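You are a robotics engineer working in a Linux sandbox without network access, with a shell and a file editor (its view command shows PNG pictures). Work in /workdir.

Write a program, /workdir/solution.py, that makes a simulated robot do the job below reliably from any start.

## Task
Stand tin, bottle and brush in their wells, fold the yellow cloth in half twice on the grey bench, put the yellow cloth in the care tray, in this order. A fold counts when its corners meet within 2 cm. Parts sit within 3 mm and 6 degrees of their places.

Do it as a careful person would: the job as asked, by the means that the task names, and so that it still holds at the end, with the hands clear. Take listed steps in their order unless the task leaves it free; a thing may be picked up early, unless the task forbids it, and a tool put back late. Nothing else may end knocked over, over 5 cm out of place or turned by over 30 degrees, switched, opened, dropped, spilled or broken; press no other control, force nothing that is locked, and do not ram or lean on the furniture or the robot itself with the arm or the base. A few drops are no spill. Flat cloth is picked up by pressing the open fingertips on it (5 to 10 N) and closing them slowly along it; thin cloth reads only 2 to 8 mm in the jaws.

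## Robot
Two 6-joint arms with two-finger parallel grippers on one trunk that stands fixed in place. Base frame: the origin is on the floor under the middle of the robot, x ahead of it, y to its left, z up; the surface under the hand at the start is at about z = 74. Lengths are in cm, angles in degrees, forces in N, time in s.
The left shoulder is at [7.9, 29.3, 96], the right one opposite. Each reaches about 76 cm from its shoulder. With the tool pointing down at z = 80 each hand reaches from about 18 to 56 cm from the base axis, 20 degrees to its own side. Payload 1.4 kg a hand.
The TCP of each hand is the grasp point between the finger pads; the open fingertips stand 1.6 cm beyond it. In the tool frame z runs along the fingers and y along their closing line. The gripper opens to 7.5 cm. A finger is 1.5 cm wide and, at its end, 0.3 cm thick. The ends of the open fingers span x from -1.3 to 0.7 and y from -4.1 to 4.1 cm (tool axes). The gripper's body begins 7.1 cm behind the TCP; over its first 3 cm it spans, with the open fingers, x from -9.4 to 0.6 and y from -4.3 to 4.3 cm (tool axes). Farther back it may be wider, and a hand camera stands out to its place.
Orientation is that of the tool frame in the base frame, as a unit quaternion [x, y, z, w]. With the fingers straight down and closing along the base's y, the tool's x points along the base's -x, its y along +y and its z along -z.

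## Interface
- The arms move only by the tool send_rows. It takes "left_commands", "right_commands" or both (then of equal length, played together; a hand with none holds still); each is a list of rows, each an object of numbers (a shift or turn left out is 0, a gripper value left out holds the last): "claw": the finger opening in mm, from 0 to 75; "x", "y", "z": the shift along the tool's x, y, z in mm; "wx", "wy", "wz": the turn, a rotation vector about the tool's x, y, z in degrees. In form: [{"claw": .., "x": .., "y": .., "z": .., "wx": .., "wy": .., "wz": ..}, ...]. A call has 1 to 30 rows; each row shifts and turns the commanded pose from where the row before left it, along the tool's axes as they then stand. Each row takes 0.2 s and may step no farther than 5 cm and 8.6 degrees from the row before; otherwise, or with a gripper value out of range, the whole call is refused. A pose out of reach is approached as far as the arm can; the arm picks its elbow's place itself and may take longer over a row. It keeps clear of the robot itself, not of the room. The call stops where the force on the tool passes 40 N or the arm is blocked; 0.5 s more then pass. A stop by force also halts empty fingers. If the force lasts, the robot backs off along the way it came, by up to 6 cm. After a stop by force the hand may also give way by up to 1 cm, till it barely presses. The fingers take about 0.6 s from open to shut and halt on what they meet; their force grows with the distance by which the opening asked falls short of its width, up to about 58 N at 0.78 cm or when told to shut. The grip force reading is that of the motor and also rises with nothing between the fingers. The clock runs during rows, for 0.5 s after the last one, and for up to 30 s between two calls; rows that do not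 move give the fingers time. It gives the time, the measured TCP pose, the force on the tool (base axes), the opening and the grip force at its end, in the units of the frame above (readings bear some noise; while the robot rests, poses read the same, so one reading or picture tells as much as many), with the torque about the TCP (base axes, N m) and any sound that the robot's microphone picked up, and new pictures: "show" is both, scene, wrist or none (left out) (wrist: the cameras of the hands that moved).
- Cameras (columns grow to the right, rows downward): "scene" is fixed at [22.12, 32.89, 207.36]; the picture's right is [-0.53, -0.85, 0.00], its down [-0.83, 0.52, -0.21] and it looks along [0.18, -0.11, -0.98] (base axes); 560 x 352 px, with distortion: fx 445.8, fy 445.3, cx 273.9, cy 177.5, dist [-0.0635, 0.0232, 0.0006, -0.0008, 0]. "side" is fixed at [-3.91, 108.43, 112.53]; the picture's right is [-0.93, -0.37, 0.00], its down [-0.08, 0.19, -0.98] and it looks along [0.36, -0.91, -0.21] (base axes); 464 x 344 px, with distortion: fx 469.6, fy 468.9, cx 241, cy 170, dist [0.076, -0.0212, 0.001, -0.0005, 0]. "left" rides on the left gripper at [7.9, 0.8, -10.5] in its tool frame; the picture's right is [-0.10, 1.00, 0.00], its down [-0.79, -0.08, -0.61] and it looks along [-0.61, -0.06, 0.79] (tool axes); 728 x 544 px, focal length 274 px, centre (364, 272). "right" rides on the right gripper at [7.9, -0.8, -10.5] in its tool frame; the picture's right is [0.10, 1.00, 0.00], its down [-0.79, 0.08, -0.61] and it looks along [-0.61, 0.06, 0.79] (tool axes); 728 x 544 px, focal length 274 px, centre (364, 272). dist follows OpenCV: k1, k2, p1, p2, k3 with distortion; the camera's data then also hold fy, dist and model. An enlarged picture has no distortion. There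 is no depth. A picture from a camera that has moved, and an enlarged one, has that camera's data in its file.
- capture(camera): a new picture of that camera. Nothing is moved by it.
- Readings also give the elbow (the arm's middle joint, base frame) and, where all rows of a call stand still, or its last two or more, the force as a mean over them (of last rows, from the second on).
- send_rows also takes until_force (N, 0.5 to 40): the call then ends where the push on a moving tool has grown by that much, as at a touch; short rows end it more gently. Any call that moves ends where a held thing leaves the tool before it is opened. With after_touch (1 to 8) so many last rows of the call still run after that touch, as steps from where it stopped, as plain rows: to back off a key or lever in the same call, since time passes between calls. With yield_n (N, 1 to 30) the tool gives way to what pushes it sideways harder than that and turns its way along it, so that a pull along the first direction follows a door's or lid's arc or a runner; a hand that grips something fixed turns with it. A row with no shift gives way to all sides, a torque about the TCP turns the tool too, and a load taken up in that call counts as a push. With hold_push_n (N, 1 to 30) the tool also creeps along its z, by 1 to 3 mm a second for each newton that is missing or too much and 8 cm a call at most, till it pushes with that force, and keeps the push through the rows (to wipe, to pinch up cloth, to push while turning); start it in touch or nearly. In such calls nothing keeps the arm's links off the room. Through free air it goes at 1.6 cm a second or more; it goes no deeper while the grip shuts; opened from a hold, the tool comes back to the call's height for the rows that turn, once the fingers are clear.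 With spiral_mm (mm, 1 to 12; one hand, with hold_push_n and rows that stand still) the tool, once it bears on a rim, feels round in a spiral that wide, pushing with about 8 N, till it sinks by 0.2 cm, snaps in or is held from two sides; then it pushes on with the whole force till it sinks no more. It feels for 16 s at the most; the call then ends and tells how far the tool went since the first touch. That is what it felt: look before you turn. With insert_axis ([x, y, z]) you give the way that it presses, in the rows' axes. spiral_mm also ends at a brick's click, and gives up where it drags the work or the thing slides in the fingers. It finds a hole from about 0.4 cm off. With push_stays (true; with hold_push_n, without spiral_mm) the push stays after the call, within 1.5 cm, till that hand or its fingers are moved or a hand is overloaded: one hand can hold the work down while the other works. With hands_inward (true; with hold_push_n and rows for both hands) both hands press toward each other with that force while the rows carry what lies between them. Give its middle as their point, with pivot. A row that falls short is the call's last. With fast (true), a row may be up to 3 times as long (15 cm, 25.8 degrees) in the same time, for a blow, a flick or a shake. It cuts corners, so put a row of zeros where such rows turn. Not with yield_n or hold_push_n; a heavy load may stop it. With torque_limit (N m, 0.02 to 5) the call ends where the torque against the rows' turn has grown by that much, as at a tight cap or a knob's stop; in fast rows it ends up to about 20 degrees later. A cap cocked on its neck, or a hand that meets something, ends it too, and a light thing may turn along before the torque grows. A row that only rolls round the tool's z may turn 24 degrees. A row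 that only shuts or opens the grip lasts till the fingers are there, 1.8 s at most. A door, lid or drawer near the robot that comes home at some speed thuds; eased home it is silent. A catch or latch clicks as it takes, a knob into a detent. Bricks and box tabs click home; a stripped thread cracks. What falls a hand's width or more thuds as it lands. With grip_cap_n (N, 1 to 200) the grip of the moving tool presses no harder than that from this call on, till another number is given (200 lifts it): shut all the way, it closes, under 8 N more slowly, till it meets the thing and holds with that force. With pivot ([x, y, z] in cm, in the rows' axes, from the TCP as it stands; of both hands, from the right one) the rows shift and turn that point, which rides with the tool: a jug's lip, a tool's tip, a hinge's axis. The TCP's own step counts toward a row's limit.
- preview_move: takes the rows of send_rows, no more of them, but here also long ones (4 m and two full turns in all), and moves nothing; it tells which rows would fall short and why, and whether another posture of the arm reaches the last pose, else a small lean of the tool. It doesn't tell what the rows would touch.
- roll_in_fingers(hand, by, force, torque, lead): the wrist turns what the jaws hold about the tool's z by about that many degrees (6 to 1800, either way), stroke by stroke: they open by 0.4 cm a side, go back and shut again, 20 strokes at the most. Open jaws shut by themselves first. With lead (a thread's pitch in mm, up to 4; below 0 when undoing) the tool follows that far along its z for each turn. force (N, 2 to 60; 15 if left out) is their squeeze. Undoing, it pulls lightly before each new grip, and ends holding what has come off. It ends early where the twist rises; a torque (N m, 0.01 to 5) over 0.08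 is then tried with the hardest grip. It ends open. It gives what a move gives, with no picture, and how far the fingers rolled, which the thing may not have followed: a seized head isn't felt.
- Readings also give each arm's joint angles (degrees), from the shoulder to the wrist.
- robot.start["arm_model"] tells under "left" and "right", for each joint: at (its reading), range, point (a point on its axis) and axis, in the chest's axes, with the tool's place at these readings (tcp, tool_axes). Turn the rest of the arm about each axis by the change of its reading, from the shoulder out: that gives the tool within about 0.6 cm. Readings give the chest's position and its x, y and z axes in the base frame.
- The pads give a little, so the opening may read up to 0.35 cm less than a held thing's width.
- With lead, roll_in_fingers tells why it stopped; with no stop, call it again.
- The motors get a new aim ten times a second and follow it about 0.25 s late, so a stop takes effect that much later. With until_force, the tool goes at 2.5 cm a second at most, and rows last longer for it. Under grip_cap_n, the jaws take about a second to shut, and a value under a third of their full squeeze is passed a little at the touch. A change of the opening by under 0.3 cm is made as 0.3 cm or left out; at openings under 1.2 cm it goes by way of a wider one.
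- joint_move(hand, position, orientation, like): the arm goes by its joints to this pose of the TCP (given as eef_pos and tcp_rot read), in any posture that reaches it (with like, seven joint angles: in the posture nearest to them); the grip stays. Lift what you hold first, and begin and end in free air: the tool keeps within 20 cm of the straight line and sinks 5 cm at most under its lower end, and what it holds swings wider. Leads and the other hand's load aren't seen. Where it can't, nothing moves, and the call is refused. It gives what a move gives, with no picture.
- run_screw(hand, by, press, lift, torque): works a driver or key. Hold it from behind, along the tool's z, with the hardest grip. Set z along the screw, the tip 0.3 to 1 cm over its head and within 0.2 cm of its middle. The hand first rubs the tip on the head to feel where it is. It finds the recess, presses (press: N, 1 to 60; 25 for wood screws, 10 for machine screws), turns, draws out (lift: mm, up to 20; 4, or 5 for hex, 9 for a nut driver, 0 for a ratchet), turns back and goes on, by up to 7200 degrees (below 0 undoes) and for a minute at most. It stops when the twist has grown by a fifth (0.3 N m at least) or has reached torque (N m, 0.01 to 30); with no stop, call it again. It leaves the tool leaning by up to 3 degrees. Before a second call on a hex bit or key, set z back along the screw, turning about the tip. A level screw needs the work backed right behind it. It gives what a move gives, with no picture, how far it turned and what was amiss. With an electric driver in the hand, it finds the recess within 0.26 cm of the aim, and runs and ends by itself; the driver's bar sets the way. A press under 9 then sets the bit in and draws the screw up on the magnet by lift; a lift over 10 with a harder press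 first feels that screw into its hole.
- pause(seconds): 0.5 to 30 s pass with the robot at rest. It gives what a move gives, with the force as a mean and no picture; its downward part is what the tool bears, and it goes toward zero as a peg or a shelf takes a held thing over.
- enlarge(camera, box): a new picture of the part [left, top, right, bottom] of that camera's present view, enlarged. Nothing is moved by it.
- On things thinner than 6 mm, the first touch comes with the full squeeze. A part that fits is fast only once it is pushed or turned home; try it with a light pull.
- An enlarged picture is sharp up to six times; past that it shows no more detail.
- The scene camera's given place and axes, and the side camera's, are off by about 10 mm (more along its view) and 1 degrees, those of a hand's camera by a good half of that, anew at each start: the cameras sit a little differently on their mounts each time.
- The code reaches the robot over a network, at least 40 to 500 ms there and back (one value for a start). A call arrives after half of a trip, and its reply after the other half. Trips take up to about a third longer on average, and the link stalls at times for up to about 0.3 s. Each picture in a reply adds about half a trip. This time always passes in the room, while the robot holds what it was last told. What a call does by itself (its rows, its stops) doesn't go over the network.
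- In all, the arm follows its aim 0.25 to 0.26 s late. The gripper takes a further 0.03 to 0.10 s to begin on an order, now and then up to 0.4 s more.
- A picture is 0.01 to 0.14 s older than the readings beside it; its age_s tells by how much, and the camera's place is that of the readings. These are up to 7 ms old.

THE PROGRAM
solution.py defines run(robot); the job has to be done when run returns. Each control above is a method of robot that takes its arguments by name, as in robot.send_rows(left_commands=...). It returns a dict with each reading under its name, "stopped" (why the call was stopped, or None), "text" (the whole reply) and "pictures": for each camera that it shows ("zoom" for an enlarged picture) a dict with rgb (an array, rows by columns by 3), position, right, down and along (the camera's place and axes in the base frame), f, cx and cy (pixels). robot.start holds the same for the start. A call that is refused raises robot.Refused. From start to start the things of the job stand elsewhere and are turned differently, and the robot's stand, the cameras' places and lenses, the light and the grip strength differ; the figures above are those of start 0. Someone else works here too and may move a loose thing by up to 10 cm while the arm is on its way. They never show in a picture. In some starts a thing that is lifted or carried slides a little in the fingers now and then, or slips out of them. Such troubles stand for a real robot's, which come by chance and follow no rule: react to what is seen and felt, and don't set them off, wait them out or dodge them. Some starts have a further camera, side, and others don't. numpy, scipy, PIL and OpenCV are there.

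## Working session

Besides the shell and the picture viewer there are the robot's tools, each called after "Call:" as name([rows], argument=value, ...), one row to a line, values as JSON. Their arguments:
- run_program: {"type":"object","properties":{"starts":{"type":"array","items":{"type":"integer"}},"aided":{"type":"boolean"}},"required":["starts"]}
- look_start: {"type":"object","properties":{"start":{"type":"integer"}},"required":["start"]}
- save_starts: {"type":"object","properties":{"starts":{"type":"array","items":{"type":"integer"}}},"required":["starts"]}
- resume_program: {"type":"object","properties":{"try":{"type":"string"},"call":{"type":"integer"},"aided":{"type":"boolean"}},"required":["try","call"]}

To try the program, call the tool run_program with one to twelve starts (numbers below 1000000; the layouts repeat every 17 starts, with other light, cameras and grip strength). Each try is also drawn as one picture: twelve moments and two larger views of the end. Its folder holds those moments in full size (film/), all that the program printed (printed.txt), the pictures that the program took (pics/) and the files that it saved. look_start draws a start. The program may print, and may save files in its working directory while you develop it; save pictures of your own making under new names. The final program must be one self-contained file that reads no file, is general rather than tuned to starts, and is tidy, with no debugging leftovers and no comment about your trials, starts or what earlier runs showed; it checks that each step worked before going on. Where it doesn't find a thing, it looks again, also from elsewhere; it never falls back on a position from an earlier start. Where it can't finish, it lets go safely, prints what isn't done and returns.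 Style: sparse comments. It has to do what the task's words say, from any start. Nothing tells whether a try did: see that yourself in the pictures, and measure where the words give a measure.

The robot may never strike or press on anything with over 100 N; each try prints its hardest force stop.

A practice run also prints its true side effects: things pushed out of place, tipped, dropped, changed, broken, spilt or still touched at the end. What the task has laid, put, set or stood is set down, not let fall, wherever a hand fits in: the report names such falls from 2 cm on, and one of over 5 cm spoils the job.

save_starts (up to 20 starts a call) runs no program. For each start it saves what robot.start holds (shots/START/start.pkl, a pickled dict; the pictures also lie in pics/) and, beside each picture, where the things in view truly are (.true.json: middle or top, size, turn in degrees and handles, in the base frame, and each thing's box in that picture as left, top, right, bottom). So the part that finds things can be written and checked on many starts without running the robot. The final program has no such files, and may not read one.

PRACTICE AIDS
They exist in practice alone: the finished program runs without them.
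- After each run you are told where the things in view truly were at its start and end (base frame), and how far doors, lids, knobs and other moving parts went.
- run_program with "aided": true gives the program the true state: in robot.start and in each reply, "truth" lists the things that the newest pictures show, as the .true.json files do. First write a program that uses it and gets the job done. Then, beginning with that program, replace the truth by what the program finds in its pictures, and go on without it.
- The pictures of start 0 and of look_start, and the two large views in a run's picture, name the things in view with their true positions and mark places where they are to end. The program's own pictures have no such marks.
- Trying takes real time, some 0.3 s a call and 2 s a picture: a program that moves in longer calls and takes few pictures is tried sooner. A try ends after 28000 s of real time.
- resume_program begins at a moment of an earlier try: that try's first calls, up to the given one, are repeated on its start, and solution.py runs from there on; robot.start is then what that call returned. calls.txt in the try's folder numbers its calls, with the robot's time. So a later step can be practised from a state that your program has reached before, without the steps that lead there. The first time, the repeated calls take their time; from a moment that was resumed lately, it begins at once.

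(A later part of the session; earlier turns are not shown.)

View /workdir/t.png

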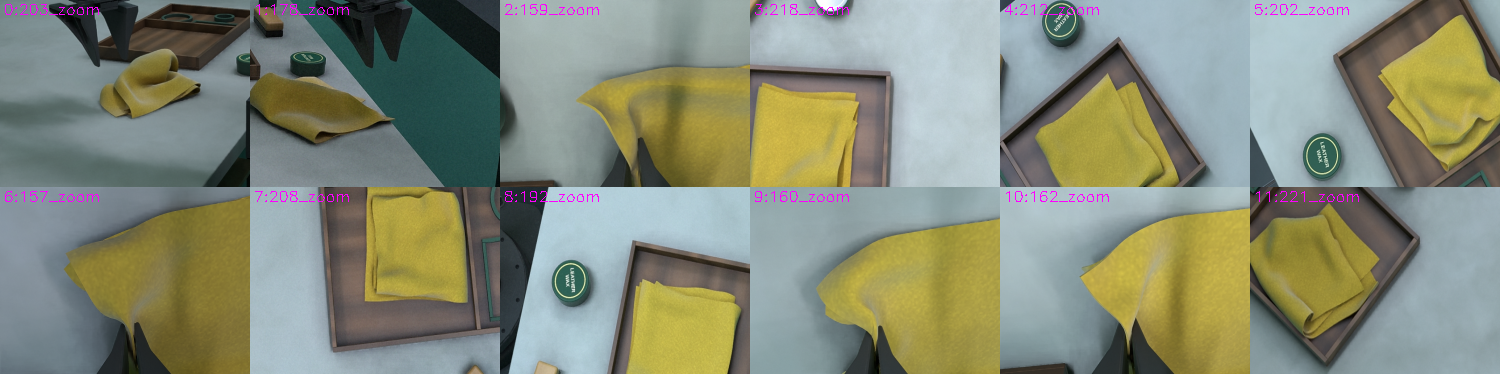

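```bash
cd /workdir && wc -l src/*.py dev/*.py && cat src/i_folding.py
```

```text
   103 src/a_geometry.py
   161 src/b_pictures.py
    73 src/c_tray.py
   204 src/d_arm.py
   198 src/e_rig.py
   120 src/f_parts.py
   265 src/g_handling.py
    87 src/h_cloth.py
   363 src/i_folding.py
    18 dev/after.py
   103 dev/base.py
    53 dev/c1.py
    51 dev/c2.py
   111 dev/cl0.py
   139 dev/cl1.py
   101 dev/cl2.py
   173 dev/cl3.py
    83 dev/cl4.py
    93 dev/cl5.py
   108 dev/cl6.py
    79 dev/cl7.py
    64 dev/cl8.py
    75 dev/dbg.py
    83 dev/fit0.py
     4 dev/last.py
    23 dev/ld.py
    84 dev/lib0.py
    13 dev/mont.py
    52 dev/p1.py
    42 dev/p2.py
    16 dev/pick.py
    21 dev/pnp0.py
     5 dev/states.py
     6 dev/t1.py
    20 dev/t10.py
    43 dev/t11.py
    21 dev/t12.py
    13 dev/t13.py
    18 dev/t14.py
    10 dev/t15.py
    16 dev/t16.py
    14 dev/t17.py
    14 dev/t18.py
     9 dev/t19.py
    12 dev/t2.py
    47 dev/t20.py
    14 dev/t21.py
    12 dev/t22.py
    10 dev/t23.py
    13 dev/t24.py
     9 dev/t25.py
    16 dev/t3.py
    21 dev/t4.py
    26 dev/t5.py
    33 dev/t6.py
    11 dev/t7.py
     8 dev/t8.py
    37 dev/t9.py
     8 dev/tile.py
    14 dev/v1.py
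    16 dev/v2.py
    39 dev/v3.py
    20 dev/v4.py
    22 dev/v5.py
    20 dev/v6.py
    15 dev/v7.py
    28 dev/v8.py
    21 dev/x1.py
     9 dev/x10.py
    25 dev/x11.py
     8 dev/x12.py
     8 dev/x13.py
    10 dev/x14.py
     9 dev/x15.py
    15 dev/x16.py
    30 dev/x2.py
    62 dev/x3.py
    12 dev/x4.py
    14 dev/x5.py
    12 dev/x6.py
    20 dev/x7.py
    10 dev/x8.py
    18 dev/x9.py
     7 dev/y1.py
     7 dev/y2.py
  4100 total
# ---------------------------------------------------------------- handling the cloth

AHEAD, LEFT = np.eye(3)[:2]
CLOTH_HELD = 0.09


class Press:
    """Hands that bear on the bench with a steady force."""

    def __init__(self, rig, poses, force):
        self.rig, self.poses, self.force = rig, dict(poses), force
        rig.move({arm: [shifted(pose, 1.3 * UP)] for arm, pose in poses.items()})
        rig.settle(list(poses), 0.15, 0.5, 3)
        rig.move({arm: [shifted(pose, 0.2 * UP)] for arm, pose in poses.items()}, step=0.5, rest=2)
        self.aims = {arm: arm.aim for arm in poses}
        for _ in range(7):
            if all(abs(force - arm.force[2]) < 1.3 for arm in poses):
                break
            self.adjust(0.0)
            rig.play({arm: [aim] * 3 for arm, aim in self.aims.items()})

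    def adjust(self, gain):
        """Corrects the force, and takes out a share of what the fingertips trail behind."""
        for arm, pose in self.poses.items():
            down = np.clip((self.force - arm.force[2]) / 14, -0.3, 0.35)
            # A leaning hand would skid forward as it is pressed down.
            back = -1.6 * down * (arm.force[2] > 2.0) * pose[:3, 2]
            aside = (back + gain * (tip_of(pose) - tip_of(arm.pose))) * [1, 1, 0]
            self.aims[arm] = shifted(self.aims[arm], aside - down * UP)

    def glide(self, shifts, shares, openings=None):
        aims = {arm: [shifted(self.aims[arm], share * shift) for share in shares] for arm, shift in shifts.items()}
        for arm, shift in shifts.items():
            self.aims[arm], self.poses[arm] = aims[arm][-1], shifted(self.poses[arm], shares[-1] * shift)
        self.rig.play(aims, None if openings is None else dict.fromkeys(aims, openings))

    def anchor(self):
        self.poses = {arm: tip_pose(tip_of(arm.pose), pose[:3, :3]) for arm, pose in self.poses.items()}

    def shut(self, inward):
        """Closes the fingers slowly: the inner ones stay, and the outer ones sweep in."""
        self.anchor()
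        openings = np.arange(max(arm.opening for arm in inward) - 0.35, 1.25, -0.35)
        for first in range(0, len(openings), 5):
            part = list(openings[first:first + 5])
            self.adjust(0.7)
            self.glide({arm: 0.175 * (way - abs(self.poses[arm][2, 1]) * UP) for arm, way in inward.items()},
                       range(1, len(part) + 1), openings=part)
        self.adjust(0.7)
        self.rig.play({arm: [aim] * 4 for arm, aim in self.aims.items()}, dict.fromkeys(inward, [0]), grip_cap_n=200)

    def rise(self, height):
        self.anchor()
        self.rig.move({arm: [shifted(pose, height * UP)] for arm, pose in self.poses.items()}, step=0.8)


def hover(rig, poses, height, opening):
    """Brings empty hands above these poses."""
    for arm, pose in poses.items():
        change = change_of(arm.pose[:3, 3], pose @ inverse(arm.pose))
        if norm(change[3:5]) > 12 or norm(change[:3]) > 50:
            if tip_of(arm.pose)[2] < BENCH + 7:
                rig.move({arm: [raised(arm, arm.pose, 9)]})
            rig.jump(arm, raised(arm, pose, max(height, 14)))
    rig.move({arm: [raised(arm, pose, height)] for arm, pose in poses.items()}, opening=opening)


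def look_at(rig, arm, points, yaw=0.0, lowest=14):
    """Looks down on these points from as close by as shows them all."""
    middle, ahead = on_bench(np.mean(points, 0)), np.r_[heading(yaw), 0]
    inward = unit(on_bench(arm.foot) - middle)
    for height, lean, short, back in itertools.product(range(lowest, 30, 3), range(0, 31, 10), (0, 4, 8, 12), range(0, 21, 2)):
        pose = tip_pose(middle + height * UP - back * ahead + short * inward, pointing(yaw, lean))
        right, down, along = apply(inverse(pose @ arm.camera_on_tool), points).T
        if (np.abs(right) < 1.25 * along).all() and (np.abs(down + 0.35 * along) < 0.6 * along).all() and arm.reaches(pose):
            hover(rig, {arm: pose}, height, 0)
            return rig.look(arm)
    raise Unfinished("the %s hand cannot look at the cloth" % arm.name)


def see_sheet(rig, arm, middle, length, width, within=3.0, ahead=0.0):
    """Finds the cloth near a place from above, as a sheet of about this size."""
    for spare in (3, 5, 9):
        corners = np.mgrid[-1:2:2, -1:2:2, 0:1].reshape(3, -1).T * [width / 2 + spare, length / 2 + spare, 0]
        for outline in cloth_patches(look_at(rig, arm, apply(flat(*middle[:2], ahead), corners), ahead), 0.4)[:1]:
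            sheet = Sheet(outline, ahead)
            if sheet.measures(length, width, within):
                return sheet
            middle = sheet.middle
    raise Unfinished("the cloth was not seen lying as it should")


def find_edge(rig, guess, outward, doubt, yaw):
    """A point on the bench's edge near a guess, seen by the left hand from afar and then from close by."""
    along = np.cross(UP, outward)
    for turned, height in ((0, 14), (15, 20), (-15, 17)):
        edge = bench_edge(look_at(rig, rig.left, [guess - doubt * outward, guess + doubt * outward], yaw + turned, height),
                          guess - 14 * along, guess + 14 * along, doubt)
        if edge:
            point = edge[0]
            close = bench_edge(look_at(rig, rig.left, [np.maximum(point, (26, 0, 0))], yaw, 5), point - 10 * along, point + 10 * along, 3.5)
            return (close or edge)[0]
    raise Unfinished("the bench's edge was not found")


def find_cloth(rig):
    """The open cloth, from the scene camera or else from the left hand."""
    for arm in rig.arms:
        park(rig, arm)
    for attempt in range(3):
        if attempt < 2:
            view = rig.overview(on_bench([48, 22]), 42 + 15 * attempt)
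        else:
            view = look_at(rig, rig.left, [on_bench([20, 22]), on_bench([70, 22])])
        for sheet in map(Sheet, cloth_patches(view)):
            if sheet.length > 20 and sheet.measures(sheet.width, sheet.length, 4):
                return sheet
    raise Unfinished("the cloth was not found lying open")


def slide_cloth(rig, sheet, place):
    """Slides the open cloth by its near corners until the middle of its near edge is at this place."""
    starts, ends, poses = {}, {}, {}
    for arm, corner in zip(rig.arms, sheet.corners):
        starts[arm] = corner + 2.5 * (sheet.far + arm.side * sheet.right)
        ends[arm] = place + 2.5 * AHEAD + arm.side * (norm(sheet.corners[0] - sheet.corners[1]) / 2 - 2.3) * LEFT
        farther = max(starts[arm], ends[arm], key=lambda point: norm(point - arm.foot))
        rotation = carried(arm, pointing(arm.toward(starts[arm]), 10), farther)[:3, :3]
        poses[arm] = carried(arm, rotation, starts[arm])
    hover(rig, poses, 3, 0)
    press = Press(rig, poses, 4)
    count = int(max(norm(ends[arm] - starts[arm]) for arm in rig.arms) / 4) + 1
    for step in range(count + 1):
        press.adjust(0.5)
        press.glide({arm: (ends[arm] - starts[arm]) / count * (step < count) for arm in rig.arms}, (0.25, 0.5, 0.75, 1, 1))
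    press.rise(6)


def scoop_pose(arm, edge, inward, yaw, depth, thickness, leans):
    """One fingertip on the bench just outside an edge of the cloth, and the other this deep on the cloth."""
    middle = on_bench(edge, thickness / 2) + (depth - 0.7) / 2 * inward
    tilt = turn(np.degrees(thickness / (depth + 0.7)) * np.cross(inward, UP))
    for lean in leans:
        poses = [tip_pose(middle + height * UP, tilt @ pointing(yaw, lean)) for height in (0, -0.5, 5)]
        if all(arm.reaches(pose, 0.5) for pose in poses):
            return poses[0]
    raise Unfinished("the cloth is out of the %s arm's reach" % arm.name)


def let_cloth_go(rig, inward, opening=4.0):
    """Opens the outer fingers, which lays the held edge out flat, and lifts the hands."""
    openings = [1.3] + list(np.arange(1.8, opening + 0.1, 0.5))
    widths = openings + openings[-1:] * 3
    rig.play({arm: [shifted(arm.aim, -width / 2 * way) for width in widths] for arm, way in inward.items()},
             dict.fromkeys(inward, openings))
    paths = {}
    for arm, way in inward.items():
        pose = shifted(arm.as_true(arm.goal, arm.errors), -opening / 2 * way)
        arm.goal, paths[arm] = arm.as_read(pose), [raised(arm, shifted(pose, -1.5 * way), 8)]
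    rig.move(paths, step=1.0)


# ---------------------------------------------------------------- the first fold

CORNER_INSET, CORNER_DEPTH, HEM, ASIDE, STRETCH = 2.3, 3.7, {"left": 2.3, "right": 1.7}, 0.0, 0.3


def take_corners(rig, corners):
    """Pinches up the cloth's near corners with hands that face each other. Returns their poses, or None."""
    def scoops():
        across = unit(corners[rig.left] - corners[rig.right])
        inward = np.cross(across, UP)
        return inward, {arm: scoop_pose(arm, corner - arm.side * CORNER_INSET * across, inward, bearing(-arm.side * across),
                                        CORNER_DEPTH, 0.12, (10, 15, 20, 25, 30, 35, 5, 0)) for arm, corner in corners.items()}

    inward, poses = scoops()
    hover(rig, poses, 5, CORNER_DEPTH + 0.7)
    for arm in rig.arms:
        outward = unit(arm.side * np.cross(UP, inward) - inward)
        corners[arm] = cloth_corner(rig.look(arm), corners[arm], outward, 5)
        if corners[arm] is None:
            return None
    inward, poses = scoops()
    press = Press(rig, poses, 7)
    press.shut(dict.fromkeys(rig.arms, inward))
    press.rise(4)
    if min(arm.opening for arm in rig.arms) > CLOTH_HELD:
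        return press.poses
    rig.move({arm: [shifted(pose, 1.2 * UP)] for arm, pose in press.poses.items()})
    let_cloth_go(rig, dict.fromkeys(rig.arms, inward))
    return None


def lay_in_two(rig, poses, place, size):
    """Lets the cloth hang, lays its lower half from this place on, and brings the held half back over it."""
    line = tip_of(poses[rig.left]) - tip_of(poses[rig.right])
    span, drop = norm(line[:2]), size - 3.0
    rotations = {arm: turn([0, 0, 90 - bearing(line)]) @ pose[:3, :3] for arm, pose in poses.items()}

    def follow(points, way, path, **options):
        rig.move({arm: [carried(arm, rotations[arm], points[arm] + out * way + height * UP) for out, height in path]
                  for arm in rig.arms}, **options)

    points = {arm: place + arm.side * span / 2 * LEFT for arm in rig.arms}
    rig.move({arm: [raised(arm, shifted(pose, 5 * AHEAD), 15)] for arm, pose in poses.items()}, step=1.5, rest=0)
    follow(points, AHEAD, [(6, 26), (0, drop + 2.5)], step=1.5, rest=6)
    follow(points, AHEAD, [(2, drop - 0.2), (6.5, drop - 3), (17.5, drop - 13.5)], step=1.2, rest=0)
    corners = {arm: place + arm.side * size / 2 * LEFT for arm in rig.arms}
    way, seen = AHEAD, set()
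    for stop, radius in (((10, 10.5), 7), ((5, 6.8), 3)):
        follow(points, way, [stop], step=1.0)
        for arm in rig.arms:
            corner = cloth_corner(rig.look(arm), corners[arm], unit(arm.side * LEFT - AHEAD), radius if arm in seen else 7)
            if corner is not None:
                corners[arm] = corner
                seen.add(arm)
        across, middle = unit(corners[rig.left] - corners[rig.right]), sum(corners.values()) / 2
        way = np.cross(across, UP)
        points = {arm: middle + (arm.side * (span + STRETCH) / 2 + ASIDE) * across + HEM[arm.name] * way for arm in rig.arms}
    if len(seen) < 2 or min(arm.opening for arm in rig.arms) < CLOTH_HELD:
        follow(points, AHEAD, [(15, 11), (drop - 5, 4), (drop - 2.5, 1.8)], step=1.2)
        let_cloth_go(rig, dict.fromkeys(rig.arms, -AHEAD))
        return None
    follow(points, way, [(2.5, 4.3), (0.5, 2.6), (0, 1.8)], step=1.0)
    rig.settle(rig.arms, 0.15, 1.0, 2)
    let_cloth_go(rig, dict.fromkeys(rig.arms, way))
    return middle + size / 4 * way


def fold_once(rig, place):
    """Folds the open cloth so that its edges meet at this place. Returns the strip's middle and length."""
    for attempt in range(4):
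        sheet = find_cloth(rig)
        for slack in (1, 1.3):
            if norm(sheet.corners[:2].mean(0) - place) > 3 * slack or abs(bearing(sheet.far)) > 5 * slack:
                slide_cloth(rig, sheet, place)
                sheet = find_cloth(rig)
        size = (sheet.length + sheet.width) / 2
        poses = take_corners(rig, dict(zip(rig.arms, sheet.corners)))
        middle = None if poses is None else lay_in_two(rig, poses, place, size)
        if middle is not None:
            return middle, size
    raise Unfinished("the cloth could not be folded once")


# ---------------------------------------------------------------- the second fold

END_INSET, END_DEPTH, END_RISE, END_FORCE, END_HEM, END_DRAG = 3.0, 4.2, 0.35, 12, 2.8, 6


def take_edge(rig, arm, corner, along, inward, inset, depth, rise, force):
    """Pinches up all layers of an edge, this far along it from a corner. Returns whether they are held."""
    for look in (True, False):
        pose = scoop_pose(arm, corner + inset * along, inward, bearing(along), depth, rise, range(0, 41, 5))
        if look:
            hover(rig, {arm: pose}, 4, depth + 0.7)
            rig.settle([arm], 0.2, 0.7, 2)
            view = rig.look(arm)
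            seen = cloth_corner(view, corner, -unit(inward + along) if inset else -inward, 3, 0.3)
            corner = corner if seen is None else seen
            point = corner + inset * along
            side = inset and fit_side(cloth_outline(view, 0.3), point - 4 * along, point + 4 * along, 2)
            if side:
                corner = corner + crossing(side, (point, inward)) - point
    press = Press(rig, {arm: pose}, force)
    press.shut({arm: inward})
    press.rise(3)
    return arm.opening > CLOTH_HELD


def lay_in_four(rig, strip, hand, corner, way):
    """Lets the strip hang, lays its lower half from this corner along a way, and brings the held half back."""
    arm, drop = rig.left, strip.length - END_DEPTH + 0.5

    def follow(point, way, path, **options):
        rotation = pointing(bearing(way) + 90 * hand)
        rig.move({arm: [carried(arm, rotation, point + out * way + height * UP) for out, height in path]}, **options)

    def held(corner, way):
        return corner + END_INSET * hand * np.cross(UP, way) + END_HEM * way

    follow(on_bench(tip_of(arm.pose)), hand * strip.right, [(1, 7), (5, 16), (13, 25), (19, drop + 5)], step=1.2, rest=0)
    # The strip trails askew behind a hand that holds it off its middle.
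    drag = turn([0, 0, hand * np.degrees((strip.width / 2 - END_INSET) / 18)]) @ way
    start = corner + strip.width / 2 * hand * np.cross(UP, way) - END_DRAG * drag
    follow(start, way, [(0, drop + 4)], step=1.5, rest=8)
    rig.move({arm: [carried(arm, pointing(bearing(way) + 90 * hand), start + out * drag + height * UP)
                    for out, height in ((1.5, drop), (6, drop - 4), (11.5 + END_DRAG, drop - 6))]}, step=1.2, rest=0)
    for stop, radius in (((14, 13), 9), ((8, 9.5), 5), ((4, 6.3), 3)):
        follow(held(corner, way), way, [stop], step=1.0)
        view, along = rig.look(arm), hand * np.cross(UP, way)
        seen = cloth_corner(view, corner, -unit(way + along), radius, 0.3)
        LOOKED(rig, corner, way)
        if seen is not None:
            corner = seen
            side = fit_side(cloth_outline(view, 0.3), corner + 0.5 * along, corner + 14 * along, 2.5)
            way = hand * np.cross(side[1], UP) if side and radius > 3 else way
    if seen is None:
        raise Unfinished("the strip's free end was not seen")
    follow(held(corner, way), way, [(2.2, 4.5), (0.5, 2.9), (0, 2.1)], step=1.0)
    rig.settle([arm], 0.15, 1.0, 2)
    let_cloth_go(rig, {arm: way}, 4.5)
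    return corner + strip.width / 2 * (way + hand * np.cross(UP, way)), way


def LOOKED(rig, corner, way):
    pass


def fold_again(rig, middle, size, hand, place, way):
    """Folds the strip into a stack with its middle at this place. Returns its middle and the way to its crease."""
    park(rig, rig.right)
    for attempt in range(4):
        strip = see_sheet(rig, rig.left, middle, size, size / 2, 4.0)
        if take_edge(rig, rig.left, strip.corners[int(hand < 0)], strip.far, hand * strip.right, END_INSET, END_DEPTH, END_RISE, END_FORCE):
            return lay_in_four(rig, strip, hand, place - size / 4 * (way + hand * np.cross(UP, way)), way)
        middle = strip.middle
    raise Unfinished("the cloth could not be folded a second time")


# ---------------------------------------------------------------- laying the cloth in the tray

LIFT, CREASE_DEPTH, CREASE_RISE, CREASE_FORCE, BY_CORNER = 5.5, 3.4, 1.0, 9, False


def lay_in_tray(rig, middle, right, size):
    arm = rig.right
    park(rig, rig.left)
    for attempt in range(3):
        stack = see_sheet(rig, arm, middle, size / 2, size / 2, ahead=bearing(right) + 90)
        if BY_CORNER:
            corner = stack.corners[1 if bearing(right) > -45 else 2]
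            out = unit(corner - stack.middle)
            way, half = unit(rig.tray[:3, 0] - rig.tray[:3, 1]), stack.length * 0.7
            held = take_edge(rig, arm, corner, np.cross(UP, out), -out, 0, CREASE_DEPTH + 1, CREASE_RISE, CREASE_FORCE)
        else:
            out, way, half = stack.right, -rig.tray[:3, 1], stack.length / 2
            held = take_edge(rig, arm, stack.corners[1], stack.far, -out, stack.width / 2, CREASE_DEPTH, CREASE_RISE, CREASE_FORCE)
        if held:
            break
    else:
        raise Unfinished("the folded cloth could not be picked up")
    rotation = turn([0, 0, bearing(way) - bearing(out)]) @ arm.pose[:3, :3]
    end = apply(rig.tray, np.r_[CLOTH_BAY, TRAY_FLOOR]) + (half - 1.5) * way
    rig.move({arm: [raised(arm, shifted(arm.pose, 1.0 * out), LIFT)]}, step=1.2, rest=0)
    path = [(15, LIFT - 0.6), (4, LIFT - 0.6), (1.5, 3.5), (0, 1.8)]
    rig.move({arm: [carried(arm, rotation, end - back * way + height * UP) for back, height in path]}, step=1.2)
    rig.settle([arm], 0.2, 1.0, 2)
    rig.grip([arm], [1.5, 3, 4, 4])
    rig.move({arm: [raised(arm, shifted(arm.pose, 0.5 * way), 14)]}, step=1.2)


def left_rim(rig):
    return apply(rig.tray, rectangle(TRAY_HALF, 2)[0] @ np.eye(3)[:2])[:, 1].max()


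def do_cloth(rig, hand, turned):
    x = max(find_edge(rig, on_bench([27, 22]), -AHEAD, 12, -70)[0] + 5, 30)
    middle, size = fold_once(rig, on_bench([x, max(left_rim(rig) + 4, -3) + 15]))
    way = np.r_[heading(turned), 0]
    half = 7.5 * np.abs(way).sum()
    middle, way = fold_again(rig, middle, size, hand, on_bench([x + half, max(left_rim(rig) + 4, -4) + half]), way)
    lay_in_tray(rig, middle, way, size)
```

```bash
cd /workdir && cat src/d_arm.py src/e_rig.py
```

```text
# ---------------------------------------------------------------- the arms

FINGERTIP = np.array([0.1, 0.0, 1.6])
FINGER_BACK = np.array([[0.65, 0.31, 1.3], [0.64, 0.74, -1.1], [0.65, 2.355, -5.0]])
FINGER_FRONT = np.array([[-0.74, 0, 1.3], [-1.98, 0, -0.2], [-3.12, 0, -2.2], [-4.03, 0, -3.6]])
FINGER_END = np.array([[0.64, 0.1, 1.6], [0.64, 0.2, 1.6]])
MOUNT_DOUBT = np.array([0.5, 0.5, 0.5, 0.35, 0.35, 0.9])


def tip_pose(point, rotation):
    """The tool pose that puts the middle of the fingertips at this point."""
    return frame(rotation, np.asarray(point) - rotation @ FINGERTIP)


def tip_of(pose):
    return apply(pose, FINGERTIP)


def finger_edges(opening):
    model = []
    for side in (-1, 1):
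        mirror = np.array([1, side, 1])
        for line, outward, count in ((FINGER_BACK, (0, 1, 0), 9), (FINGER_FRONT, (0, -1, 0), 4), (FINGER_END, UP, 4)):
            line = (line + [0, opening / 2, 0]) * mirror
            for start, end in zip(line, line[1:]):
                points = np.linspace(start, end, count + 2)[1:-1]
                model.append(edges(points, unit(end - start), outward * mirror, (0.15, 0.15, 0.15)))
    return np.concatenate(model)


def hand_blocks(opening):
    """Convex pieces that cover the gripper, in the tool's frame."""
    blocks = [np.array([[x, y, z] for x in (-9.5, 0.9) for y in (-6.3, 6.3) for z in (-5.4, -14)])]
    tip = [[0.85, -0.15, 1.8], [0.85, 0.5, 1.8], [-0.8, -0.15, 1.8], [-0.8, 0.5, 1.8]]
    waist = [[0.85, -0.15, -1.1], [0.85, 0.95, -1.1], [-2.8, -0.15, -1.1], [-2.8, 0.95, -1.1]]
    root = [[0.85, -0.15, -6.0], [0.85, 3.0, -6.0], [-6.2, -0.15, -6.0], [-6.2, 3.0, -6.0]]
    for piece in (tip + waist, waist + root):
        blocks += [(np.array(piece) + [0, opening / 2, 0]) * [1, side, 1] for side in (-1, 1)]
    return blocks


class Arm:
    """One arm's geometry, and how its true pose differs from the pose that it reads."""

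    # Joint offsets, the base's turn and shift, and the camera's turn and shift on its mount.
    USUAL = np.r_[np.zeros(6), 0.1, -0.7, 0.1, 0, 0, -0.2, np.zeros(6)]
    DOUBT = np.r_[0.5, 0.6, 0.6, 4.0, 2.0, 3.0, 0.25, 0.6, 1.5, 3.0, 3.0, 0.6]
    PLAY = np.array([0.15, 0.15, 0.15, 0.2, 0.2, 0.2])
    SAG = np.array([0, 0, 0, 0.07, 0.1, 0])
    # How far each joint stays behind its aim by friction.
    LAG = np.array([0.15, 1.1, 0.65, 0.55, 0.65, 0.5])

    def __init__(self, name, start):
        self.name, self.side = name, 1.0 if name == "left" else -1.0
        self.foot = np.array(start["arm_model"][name]["point"][0]) + start["chest position"]
        self.shoulder_height = start["arm_model"][name]["point"][1][2] + start["chest position"][2]
        self.update(start)
        self.restart(self.read)
        self.mount = inverse(self.read) @ stated_pose(start["pictures"][name])
        self.errors = self.USUAL.copy()
        self.mount_guess, self.mount_weight = np.zeros(6), np.diag(1 / MOUNT_DOUBT)
        self.sightings = []

    def update(self, reply):
        self.read = frame(Rotation.from_quat(reply[self.name + "_tcp_rot"]).as_matrix(), reply[self.name + "_eef_pos"])
        self.opening = reply[self.name + "_grip_width"]
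        self.force = np.array(reply[self.name + "_ft_force"])
        self.torque = np.array(reply[self.name + "_ft_torque"])

    def restart(self, read, sure=True):
        """Takes the robot's aim to be this pose. The goal is where the reading is meant to be."""
        self.aim, self.goal, self.lead, self.sure = read, read, np.zeros(6), sure

    def joints(self, pose):
        """The six joints' angles, axes and places for a tool pose as read."""
        wrist, along = apply(pose, [-4.43, 0, -16.6]), pose[:3, 2]
        swing = bearing(wrist - self.foot)
        ahead, across = np.r_[heading(swing), 0], np.r_[heading(swing + 90), 0]
        nose = unit(np.cross(along, across))
        knuckle = wrist + 7.4 * np.cross(nose, across)
        shoulder = np.r_[self.foot[:2] + 2.0 * ahead[:2], self.shoulder_height]
        out, up = (knuckle - shoulder) @ ahead, knuckle[2] - shoulder[2]
        bend = np.arccos(np.clip((out ** 2 + up ** 2 - 26.4 ** 2 - 25.22 ** 2) / (2 * 26.4 * 25.22), -1, 1))
        lift = np.arctan2(out, up) - np.arctan2(25.22 * np.sin(bend), 26.4 + 25.22 * np.cos(bend))
        elbow = shoulder + 26.4 * (np.sin(lift) * ahead + np.cos(lift) * UP)
        pitch = np.arctan2(-nose[2], nose @ ahead) + np.pi - lift - bend
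        roll = np.arctan2(-pose[:3, 0] @ np.cross(nose, along), -pose[:3, 0] @ nose)
        angles = np.degrees([np.radians(swing), lift, bend, pitch, np.arcsin(along @ across), roll])
        angles += [0, 0, 13.76, -13.76, 0, 0]
        return angles, [UP, across, across, across, nose, -along], [self.foot, shoulder, elbow, knuckle, wrist, wrist]

    def angles(self, pose):
        return self.joints(pose)[0]

    def turned(self, pose, angles, sag=np.zeros(6)):
        """The pose after the joints have turned by these angles, and given way to the hand's weight."""
        _, axes, places = self.joints(pose)
        weight, total = apply(pose, [-4.2, 0, -12.5]), np.eye(4)
        for axis, place, angle, give in zip(axes, places, angles, sag):
            lever = weight - place
            total = total @ about(place, np.r_[axis * (angle + give * (lever[0] * axis[1] - lever[1] * axis[0])), 0, 0, 0])
        return total @ pose

    def as_true(self, read, errors):
        return about(self.foot, errors[6:12]) @ self.turned(read, errors[:6], self.SAG)

    @property
    def pose(self):
        return self.as_true(self.read, self.errors)

    @property
    def camera_on_tool(self):
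        return self.mount @ about(np.zeros(3), self.errors[12:])

    def as_read(self, pose):
        read = pose
        for _ in range(3):
            read = read @ inverse(self.as_true(read, self.errors)) @ pose
        return frame(nearest_rotation(read[:3, :3]), read[:3, 3])

    def reaches(self, pose, margin=1.0):
        swing, lift, bend, pitch, yaw, roll = self.angles(self.as_read(pose))
        return (22 + 14 * margin < bend < 174 - 6 * margin and abs(pitch) < 87 - 5 * margin
                and abs(roll) < 116 - 8 * margin and abs(yaw) < 60 and lift > -40 and abs(swing) < 100)

    def aim_for(self, pose):
        """The aim that brings the tool on to this true pose, each joint being led against its friction."""
        read = self.as_read(pose)
        self.lead = np.clip(self.lead + 4 * (self.angles(read) - self.angles(self.goal)), -self.LAG, self.LAG)
        self.goal = read
        return self.turned(read, self.lead)

    def corrected_aim(self):
        """The aim that takes out what each joint still misses of the goal."""
        miss = self.angles(self.goal) - self.angles(self.read)
        way = np.sign(miss)
        lead = way * np.clip(way * (self.lead + miss), 0.6 * self.LAG, self.LAG + 1.0)
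        self.lead = np.where(np.abs(miss) > 0.1, lead, self.lead)
        return self.turned(self.goal, self.lead)

    def miss(self):
        """How far the tool is from its goal, in cm and in degrees."""
        change = change_of(self.read[:3, 3], self.goal @ inverse(self.read))
        return norm(change[3:]), norm(change[:3])

    def row_to(self, aim):
        step = inverse(self.aim) @ aim
        share = min(1.0, 4.9 / max(norm(step[:3, 3]), 1e-9), 8.5 / max(norm(turn_vector(step[:3, :3])), 1e-9))
        step = between(np.eye(4), step, share)
        self.aim = self.aim @ step
        values = np.r_[10 * step[:3, 3], turn_vector(step[:3, :3])]
        return dict(zip(("x", "y", "z", "wx", "wy", "wz"), values.round(4).tolist()))

    def arc_to(self, pose):
        """The path to a pose along which all joints turn evenly."""
        angles = self.angles(self.as_read(pose)) - self.angles(self.goal)
        return [self.as_true(self.turned(self.goal, share * angles), self.errors) for share in (0.2, 0.4, 0.6, 0.8)] + [pose]

    def toward(self, place):
        return bearing(np.asarray(place)[:2] - self.foot[:2])

    def fit_fingers(self, view, opening):
        """Finds the camera's place on its mount from the outline of the fingers."""
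        view.pose = np.eye(4)
        model, pivot = finger_edges(opening), self.mount[:3, 3]
        fits = []
        for x, y, z in np.mgrid[-0.5:0.6:0.5, -0.5:0.6:0.5, -1.4:1.5:1.4].reshape(3, -1).T:
            guess = inverse(self.mount @ frame(place=[x, y, z]))
            fits.append(Fit(view, guess, lambda eye: model, [0.6] * 3 + [1.0] * 3, (14, 9, 6, 4, 3, 3), pivot))
        best = max(fits, key=lambda fit: fit.hits)
        if best.share < 0.6:
            return False
        self.mount_guess = change_of(np.zeros(3), inverse(self.mount) @ inverse(best.pose))
        self.mount_weight = np.diag(1 / np.array([0.2, 0.3, 0.3, 0.06, 0.06, 0.08]))
        self.calibrate()
        return True

    def add_sighting(self, read, camera, fit, guess, pivot):
        """Notes where a fit of the tray puts the camera at this reading."""
        _, axes, places = self.joints(read)
        to_tray = inverse(guess)
        play = np.array([change_of(pivot, to_tray @ about(place, np.r_[axis * angle, 0, 0, 0]) @ guess)
                         for axis, place, angle in zip(axes, places, self.PLAY)])
        spread = np.linalg.inv(fit.information + 1e-3 * np.eye(6)) + play.T @ play + 0.03 ** 2 * np.eye(6)
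        self.sightings.append((read, camera, guess, pivot, np.linalg.cholesky(np.linalg.inv(spread)).T))
        self.calibrate()

    def calibrate(self):
        def misses(errors):
            on_tool = self.mount @ about(np.zeros(3), errors[12:])
            out = [(errors - self.USUAL)[:12] / self.DOUBT, self.mount_weight @ (errors[12:] - self.mount_guess)]
            for read, camera, tray, pivot, weight in self.sightings[:6] + self.sightings[6:][-6:]:
                expected = self.as_true(read, errors) @ on_tool
                out.append(weight @ change_of(pivot, inverse(tray) @ expected @ inverse(camera) @ tray))
            return np.concatenate(out)

        self.errors = least_squares(misses, self.errors, loss="soft_l1", f_scale=2.5, max_nfev=4).x


def stated_pose(picture):
    axes = np.array([picture["right"], picture["down"], picture["along"]], float).T
    return frame(nearest_rotation(axes), picture["position"])


# ---------------------------------------------------------------- moving and looking

class Rig:
    """The robot, moved along paths of true poses."""

    def __init__(self, robot):
        self.robot = robot
        self.arms = self.left, self.right = Arm("left", robot.start), Arm("right", robot.start)
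        self.tray = self.overhead = None

    def note(self, reply):
        for arm in self.arms:
            arm.update(reply)

    def play(self, aims, openings=None, **options):
        """Sends the arms through their aims and openings, row by row. Returns why it stopped, or None."""
        for first in range(0, len(next(iter(aims.values()))), 30):
            commands = {}
            for arm, poses in aims.items():
                rows = [arm.row_to(pose) for pose in poses[first:first + 30]]
                for row, opening in zip(rows, (openings or {}).get(arm, [])[first:]):
                    row["claw"] = round(10 * float(opening), 2)
                commands[arm.name + "_commands"] = rows
            reply = self.robot.send_rows(**commands, **options)
            self.note(reply)
            if reply["stopped"]:
                for arm in aims:
                    arm.restart(arm.read)
                return reply["stopped"]
        return None

    def move(self, paths, step=3.0, rest=3, opening=None, **options):
        """Moves the arms in step along straight lines through their lists of poses."""
        aims = {arm: [] for arm in paths}
        last = {arm: arm.as_true(arm.goal, arm.errors) for arm in paths}
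        for poses in zip(*paths.values()):
            changes = [inverse(last[arm]) @ pose for arm, pose in zip(paths, poses)]
            count = max(max(norm(c[:3, 3]) / step, norm(turn_vector(c[:3, :3])) / 6.5) for c in changes)
            for arm, pose in zip(paths, poses):
                shares = np.linspace(0, 1, int(count) + 2)[1:]
                aims[arm] += [arm.aim_for(between(last[arm], pose, share)) for share in shares]
                last[arm] = pose
        aims = {arm: poses + poses[-1:] * rest for arm, poses in aims.items()}
        return self.play(aims, None if opening is None else {arm: [opening] for arm in paths}, **options)

    def settle(self, arms, near=0.15, level=0.35, tries=4):
        """Brings the tools to their goals, to so many cm and degrees."""
        for _ in range(tries):
            off = [arm for arm in arms if (np.array(arm.miss()) > (near, level)).any()]
            if not off or self.play({arm: [arm.corrected_aim()] * 3 for arm in off}):
                break

    def grip(self, arms, openings, **options):
        """Sets the fingers to these openings, one after the other."""
        return self.play({arm: [arm.aim] * len(openings) for arm in arms}, {arm: openings for arm in arms}, **options)

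    def jump(self, arm, pose):
        """Goes through free air by the joints, which also makes the robot's aim known."""
        read = arm.as_read(pose)
        swing, lift, bend, pitch, yaw, roll = arm.angles(read)
        like = [-arm.side * swing, lift, 0.0, bend, pitch, 90 + arm.side * yaw, arm.side * roll]
        try:
            self.note(self.robot.joint_move(hand=arm.name, position=read[:3, 3].tolist(), like=[float(a) for a in like],
                                            orientation=Rotation.from_matrix(read[:3, :3]).as_quat().tolist()))
        except self.robot.Refused:
            self.move({arm: arm.arc_to(pose)}, step=4.0)
            return
        arm.restart(read)
        self.play({arm: [read] * 2})

    def look(self, arm):
        view = View(self.robot.capture(camera=arm.name)["pictures"][arm.name], arm.pose @ arm.camera_on_tool)
        for block in hand_blocks(arm.opening):
            view.hide(block, arm.pose)
        return view

    def overview(self, middle, half):
        """An enlarged view, from the scene camera, of the bench around a place."""
        picture, pose = self.overhead
        whole = View(picture, pose)
        around = whole.pixels(middle + half * np.c_[heading(np.arange(0, 360, 30)).T, np.zeros(12)])
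        box = np.r_[np.clip(around.min(0), 0, whole.size - 20), np.clip(around.max(0), 20, whole.size)]
        return View(self.robot.enlarge(camera="scene", box=[int(v) for v in box])["pictures"]["zoom"], pose)

    def sight_tray(self, arm, view):
        """Calibrates the arm on the tray in this view, and corrects the view's pose."""
        eye = apply(inverse(self.tray), view.pose[:3, 3])
        doubt = np.array([4.0, 4.0, 4.0, 2.5, 2.5, 1.2]) / (1 + len(arm.sightings[:5]))
        guess = self.tray if len(arm.sightings) > 4 else align_tray(view, self.tray, eye, doubt)
        fit = Fit(view, guess, tray_edges, [2, 2, 2, 1, 1, 1], (12, 8, 5, 3, 3), eye)
        if fit.hits < 120 or fit.share < 0.45:
            return False
        view.pose = self.tray @ inverse(fit.pose) @ view.pose
        arm.add_sighting(arm.read, view.pose, fit, self.tray, eye)
        return True


def within_reach(arm, place, yaw, lean, roll=0.0):
    """The pose nearest to this one that the arm reaches, by leaning more or else staying short."""
    inward = unit(np.r_[arm.foot[:2] - place[:2], 0])
    for short in np.arange(0, 40, 2.0):
        for extra in np.arange(0, max(36 - lean, 1), 5.0):
            pose = frame(pointing(yaw, lean + extra) @ turn([roll, 0, 0]), place + short * inward)
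            if arm.reaches(pose):
                return pose
    raise Unfinished("no pose within the %s arm's reach" % arm.name)


def carried(arm, rotation, point):
    """The pose with the fingertips at this point that leans least from this rotation to be in reach."""
    axis = np.r_[heading(arm.toward(point) + 90), 0]
    for margin in (1.0, 0.2):
        for lean in sorted(np.arange(-20, 51, 2.5), key=lambda lean: abs(lean - 0.1)):
            pose = tip_pose(point, turn(-lean * axis) @ rotation)
            if arm.reaches(pose, margin):
                return pose
    raise Unfinished("a place is out of the %s arm's reach" % arm.name)


def park(rig, arm):
    swing = 70 if arm is rig.left else -35
    pose = frame(pointing(swing, 10), np.r_[arm.foot[:2] + 23 * heading(swing), BENCH + 22])
    if norm(arm.pose[:3, 3] - pose[:3, 3]) > 4:
        rig.jump(arm, pose)


def locate_tray(rig):
    for attempt in range(3):
        picture = rig.robot.capture(camera="scene")["pictures"]["scene"]
        matrix = np.array([[picture["f"], 0, picture["cx"]], [0, picture.get("fy", picture["f"]), picture["cy"]], [0, 0, 1]])
        square = np.array([matrix[0], [0, picture["f"], picture["cy"]], matrix[2]])
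        straight = cv2.undistort(np.asarray(picture["rgb"]), matrix, np.array(picture.get("dist", np.zeros(5))), None, square)
        view = View(dict(picture, rgb=straight), stated_pose(picture))
        fit = Fit(view, search_tray(view), tray_edges, [1, 1, 3, 1, 1, 1], (5, 4, 3, 2, 2))
        if fit.share > 0.3:
            rig.tray = flat(*fit.pose[:2, 3], bearing(fit.pose[:3, 0]))
            rig.overhead = picture, rig.tray @ inverse(fit.pose) @ view.pose
            return
        for arm in rig.arms:
            park(rig, arm)
    raise Unfinished("the tray was not found")


def find_tray_again(rig):
    for arm in rig.arms:
        park(rig, arm)
    view = rig.overview(rig.tray[:3, 3], 35)
    fit = Fit(view, search_tray(view), tray_edges, [0.3, 0.3, 3, 1, 1, 0.2], (9, 6, 4, 3, 3))
    if fit.share < 0.3:
        raise Unfinished("the tray was not found")
    rig.tray = flat(*fit.pose[:2, 3], bearing(fit.pose[:3, 0]))


def tray_in(rig, view):
    """The tray's pose as a hand's camera sees it from close by, or None."""
    eye = apply(inverse(rig.tray), view.pose[:3, 3])

    def best_from(guess):
        starts = [guess @ flat(*step * axis, 0, 0) for axis in np.eye(2) for step in (-1.2, -0.6, 0.6, 1.2)] + [guess]
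        return max((Fit(view, start, tray_edges, [0.7, 0.7, 1, 0.5, 0.5, 0.3], (12, 8, 5, 3, 3), eye) for start in starts),
                   key=lambda fit: fit.hits)

    fit = best_from(rig.tray)
    if fit.share < 0.75:
        guess = align_tray(view, rig.tray, np.zeros(3), np.array([0.2, 0.2, 4, 2, 2, 0.1]))
        fit = max(fit, best_from(guess), key=lambda fit: fit.hits)
    if fit.hits < 40 or fit.share < 0.55:
        return None
    if norm((fit.pose - rig.tray)[:2, 3]) > 0.9:
        rig.tray = flat(*fit.pose[:2, 3], bearing(fit.pose[:3, 0]))
    return fit.pose


# Poses for calibration: the tool's place from the tray's middle, its yaw, lean and roll.
SURVEY = {
    "right": [(-8, -5, 20, 10, 25, 0), (-5, -12, 15, 65, 15, 8), (4, -6, 15, 5, 25, -8), (-6, 4, 15, -35, 20, 0),
              (-12, -8, 14, 15, 35, 0), (0, -6, 14, -10, 0, 0), (-4, -6, 17, 40, 30, -6), (-8, -2, 15, -15, 20, 8)],
    "left": [(-6, 8, 20, -55, 30, 0), (-12, 10, 14, -30, 35, 8), (2, 12, 14, -100, 25, -8), (-14, -2, 15, 0, 25, 0),
             (-2, 22, 12, -85, 30, 0), (-12, 16, 11, -10, 5, 0), (-6, 10, 16, -70, 30, 6), (-10, 6, 14, -20, 25, -6)],
}


def survey(rig, arm):
    """Calibrates an arm from pictures of the tray and of its own fingers."""
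    brightest = None
    for x, y, height, yaw, lean, roll in SURVEY[arm.name]:
        rig.jump(arm, within_reach(arm, rig.tray[:3, 3] + [x, y, height], yaw, lean, roll))
        view = rig.look(arm)
        rig.sight_tray(arm, view)
        brightest = view.rgb if brightest is None else np.maximum(brightest, view.rgb)
        if len(arm.sightings) == 6:
            break
    if len(arm.sightings) < 4:
        raise Unfinished("the %s arm could not be calibrated" % arm.name)
    view.rgb, view.hidden = brightest, np.zeros_like(view.hidden)
    arm.fit_fingers(view, arm.opening)
```

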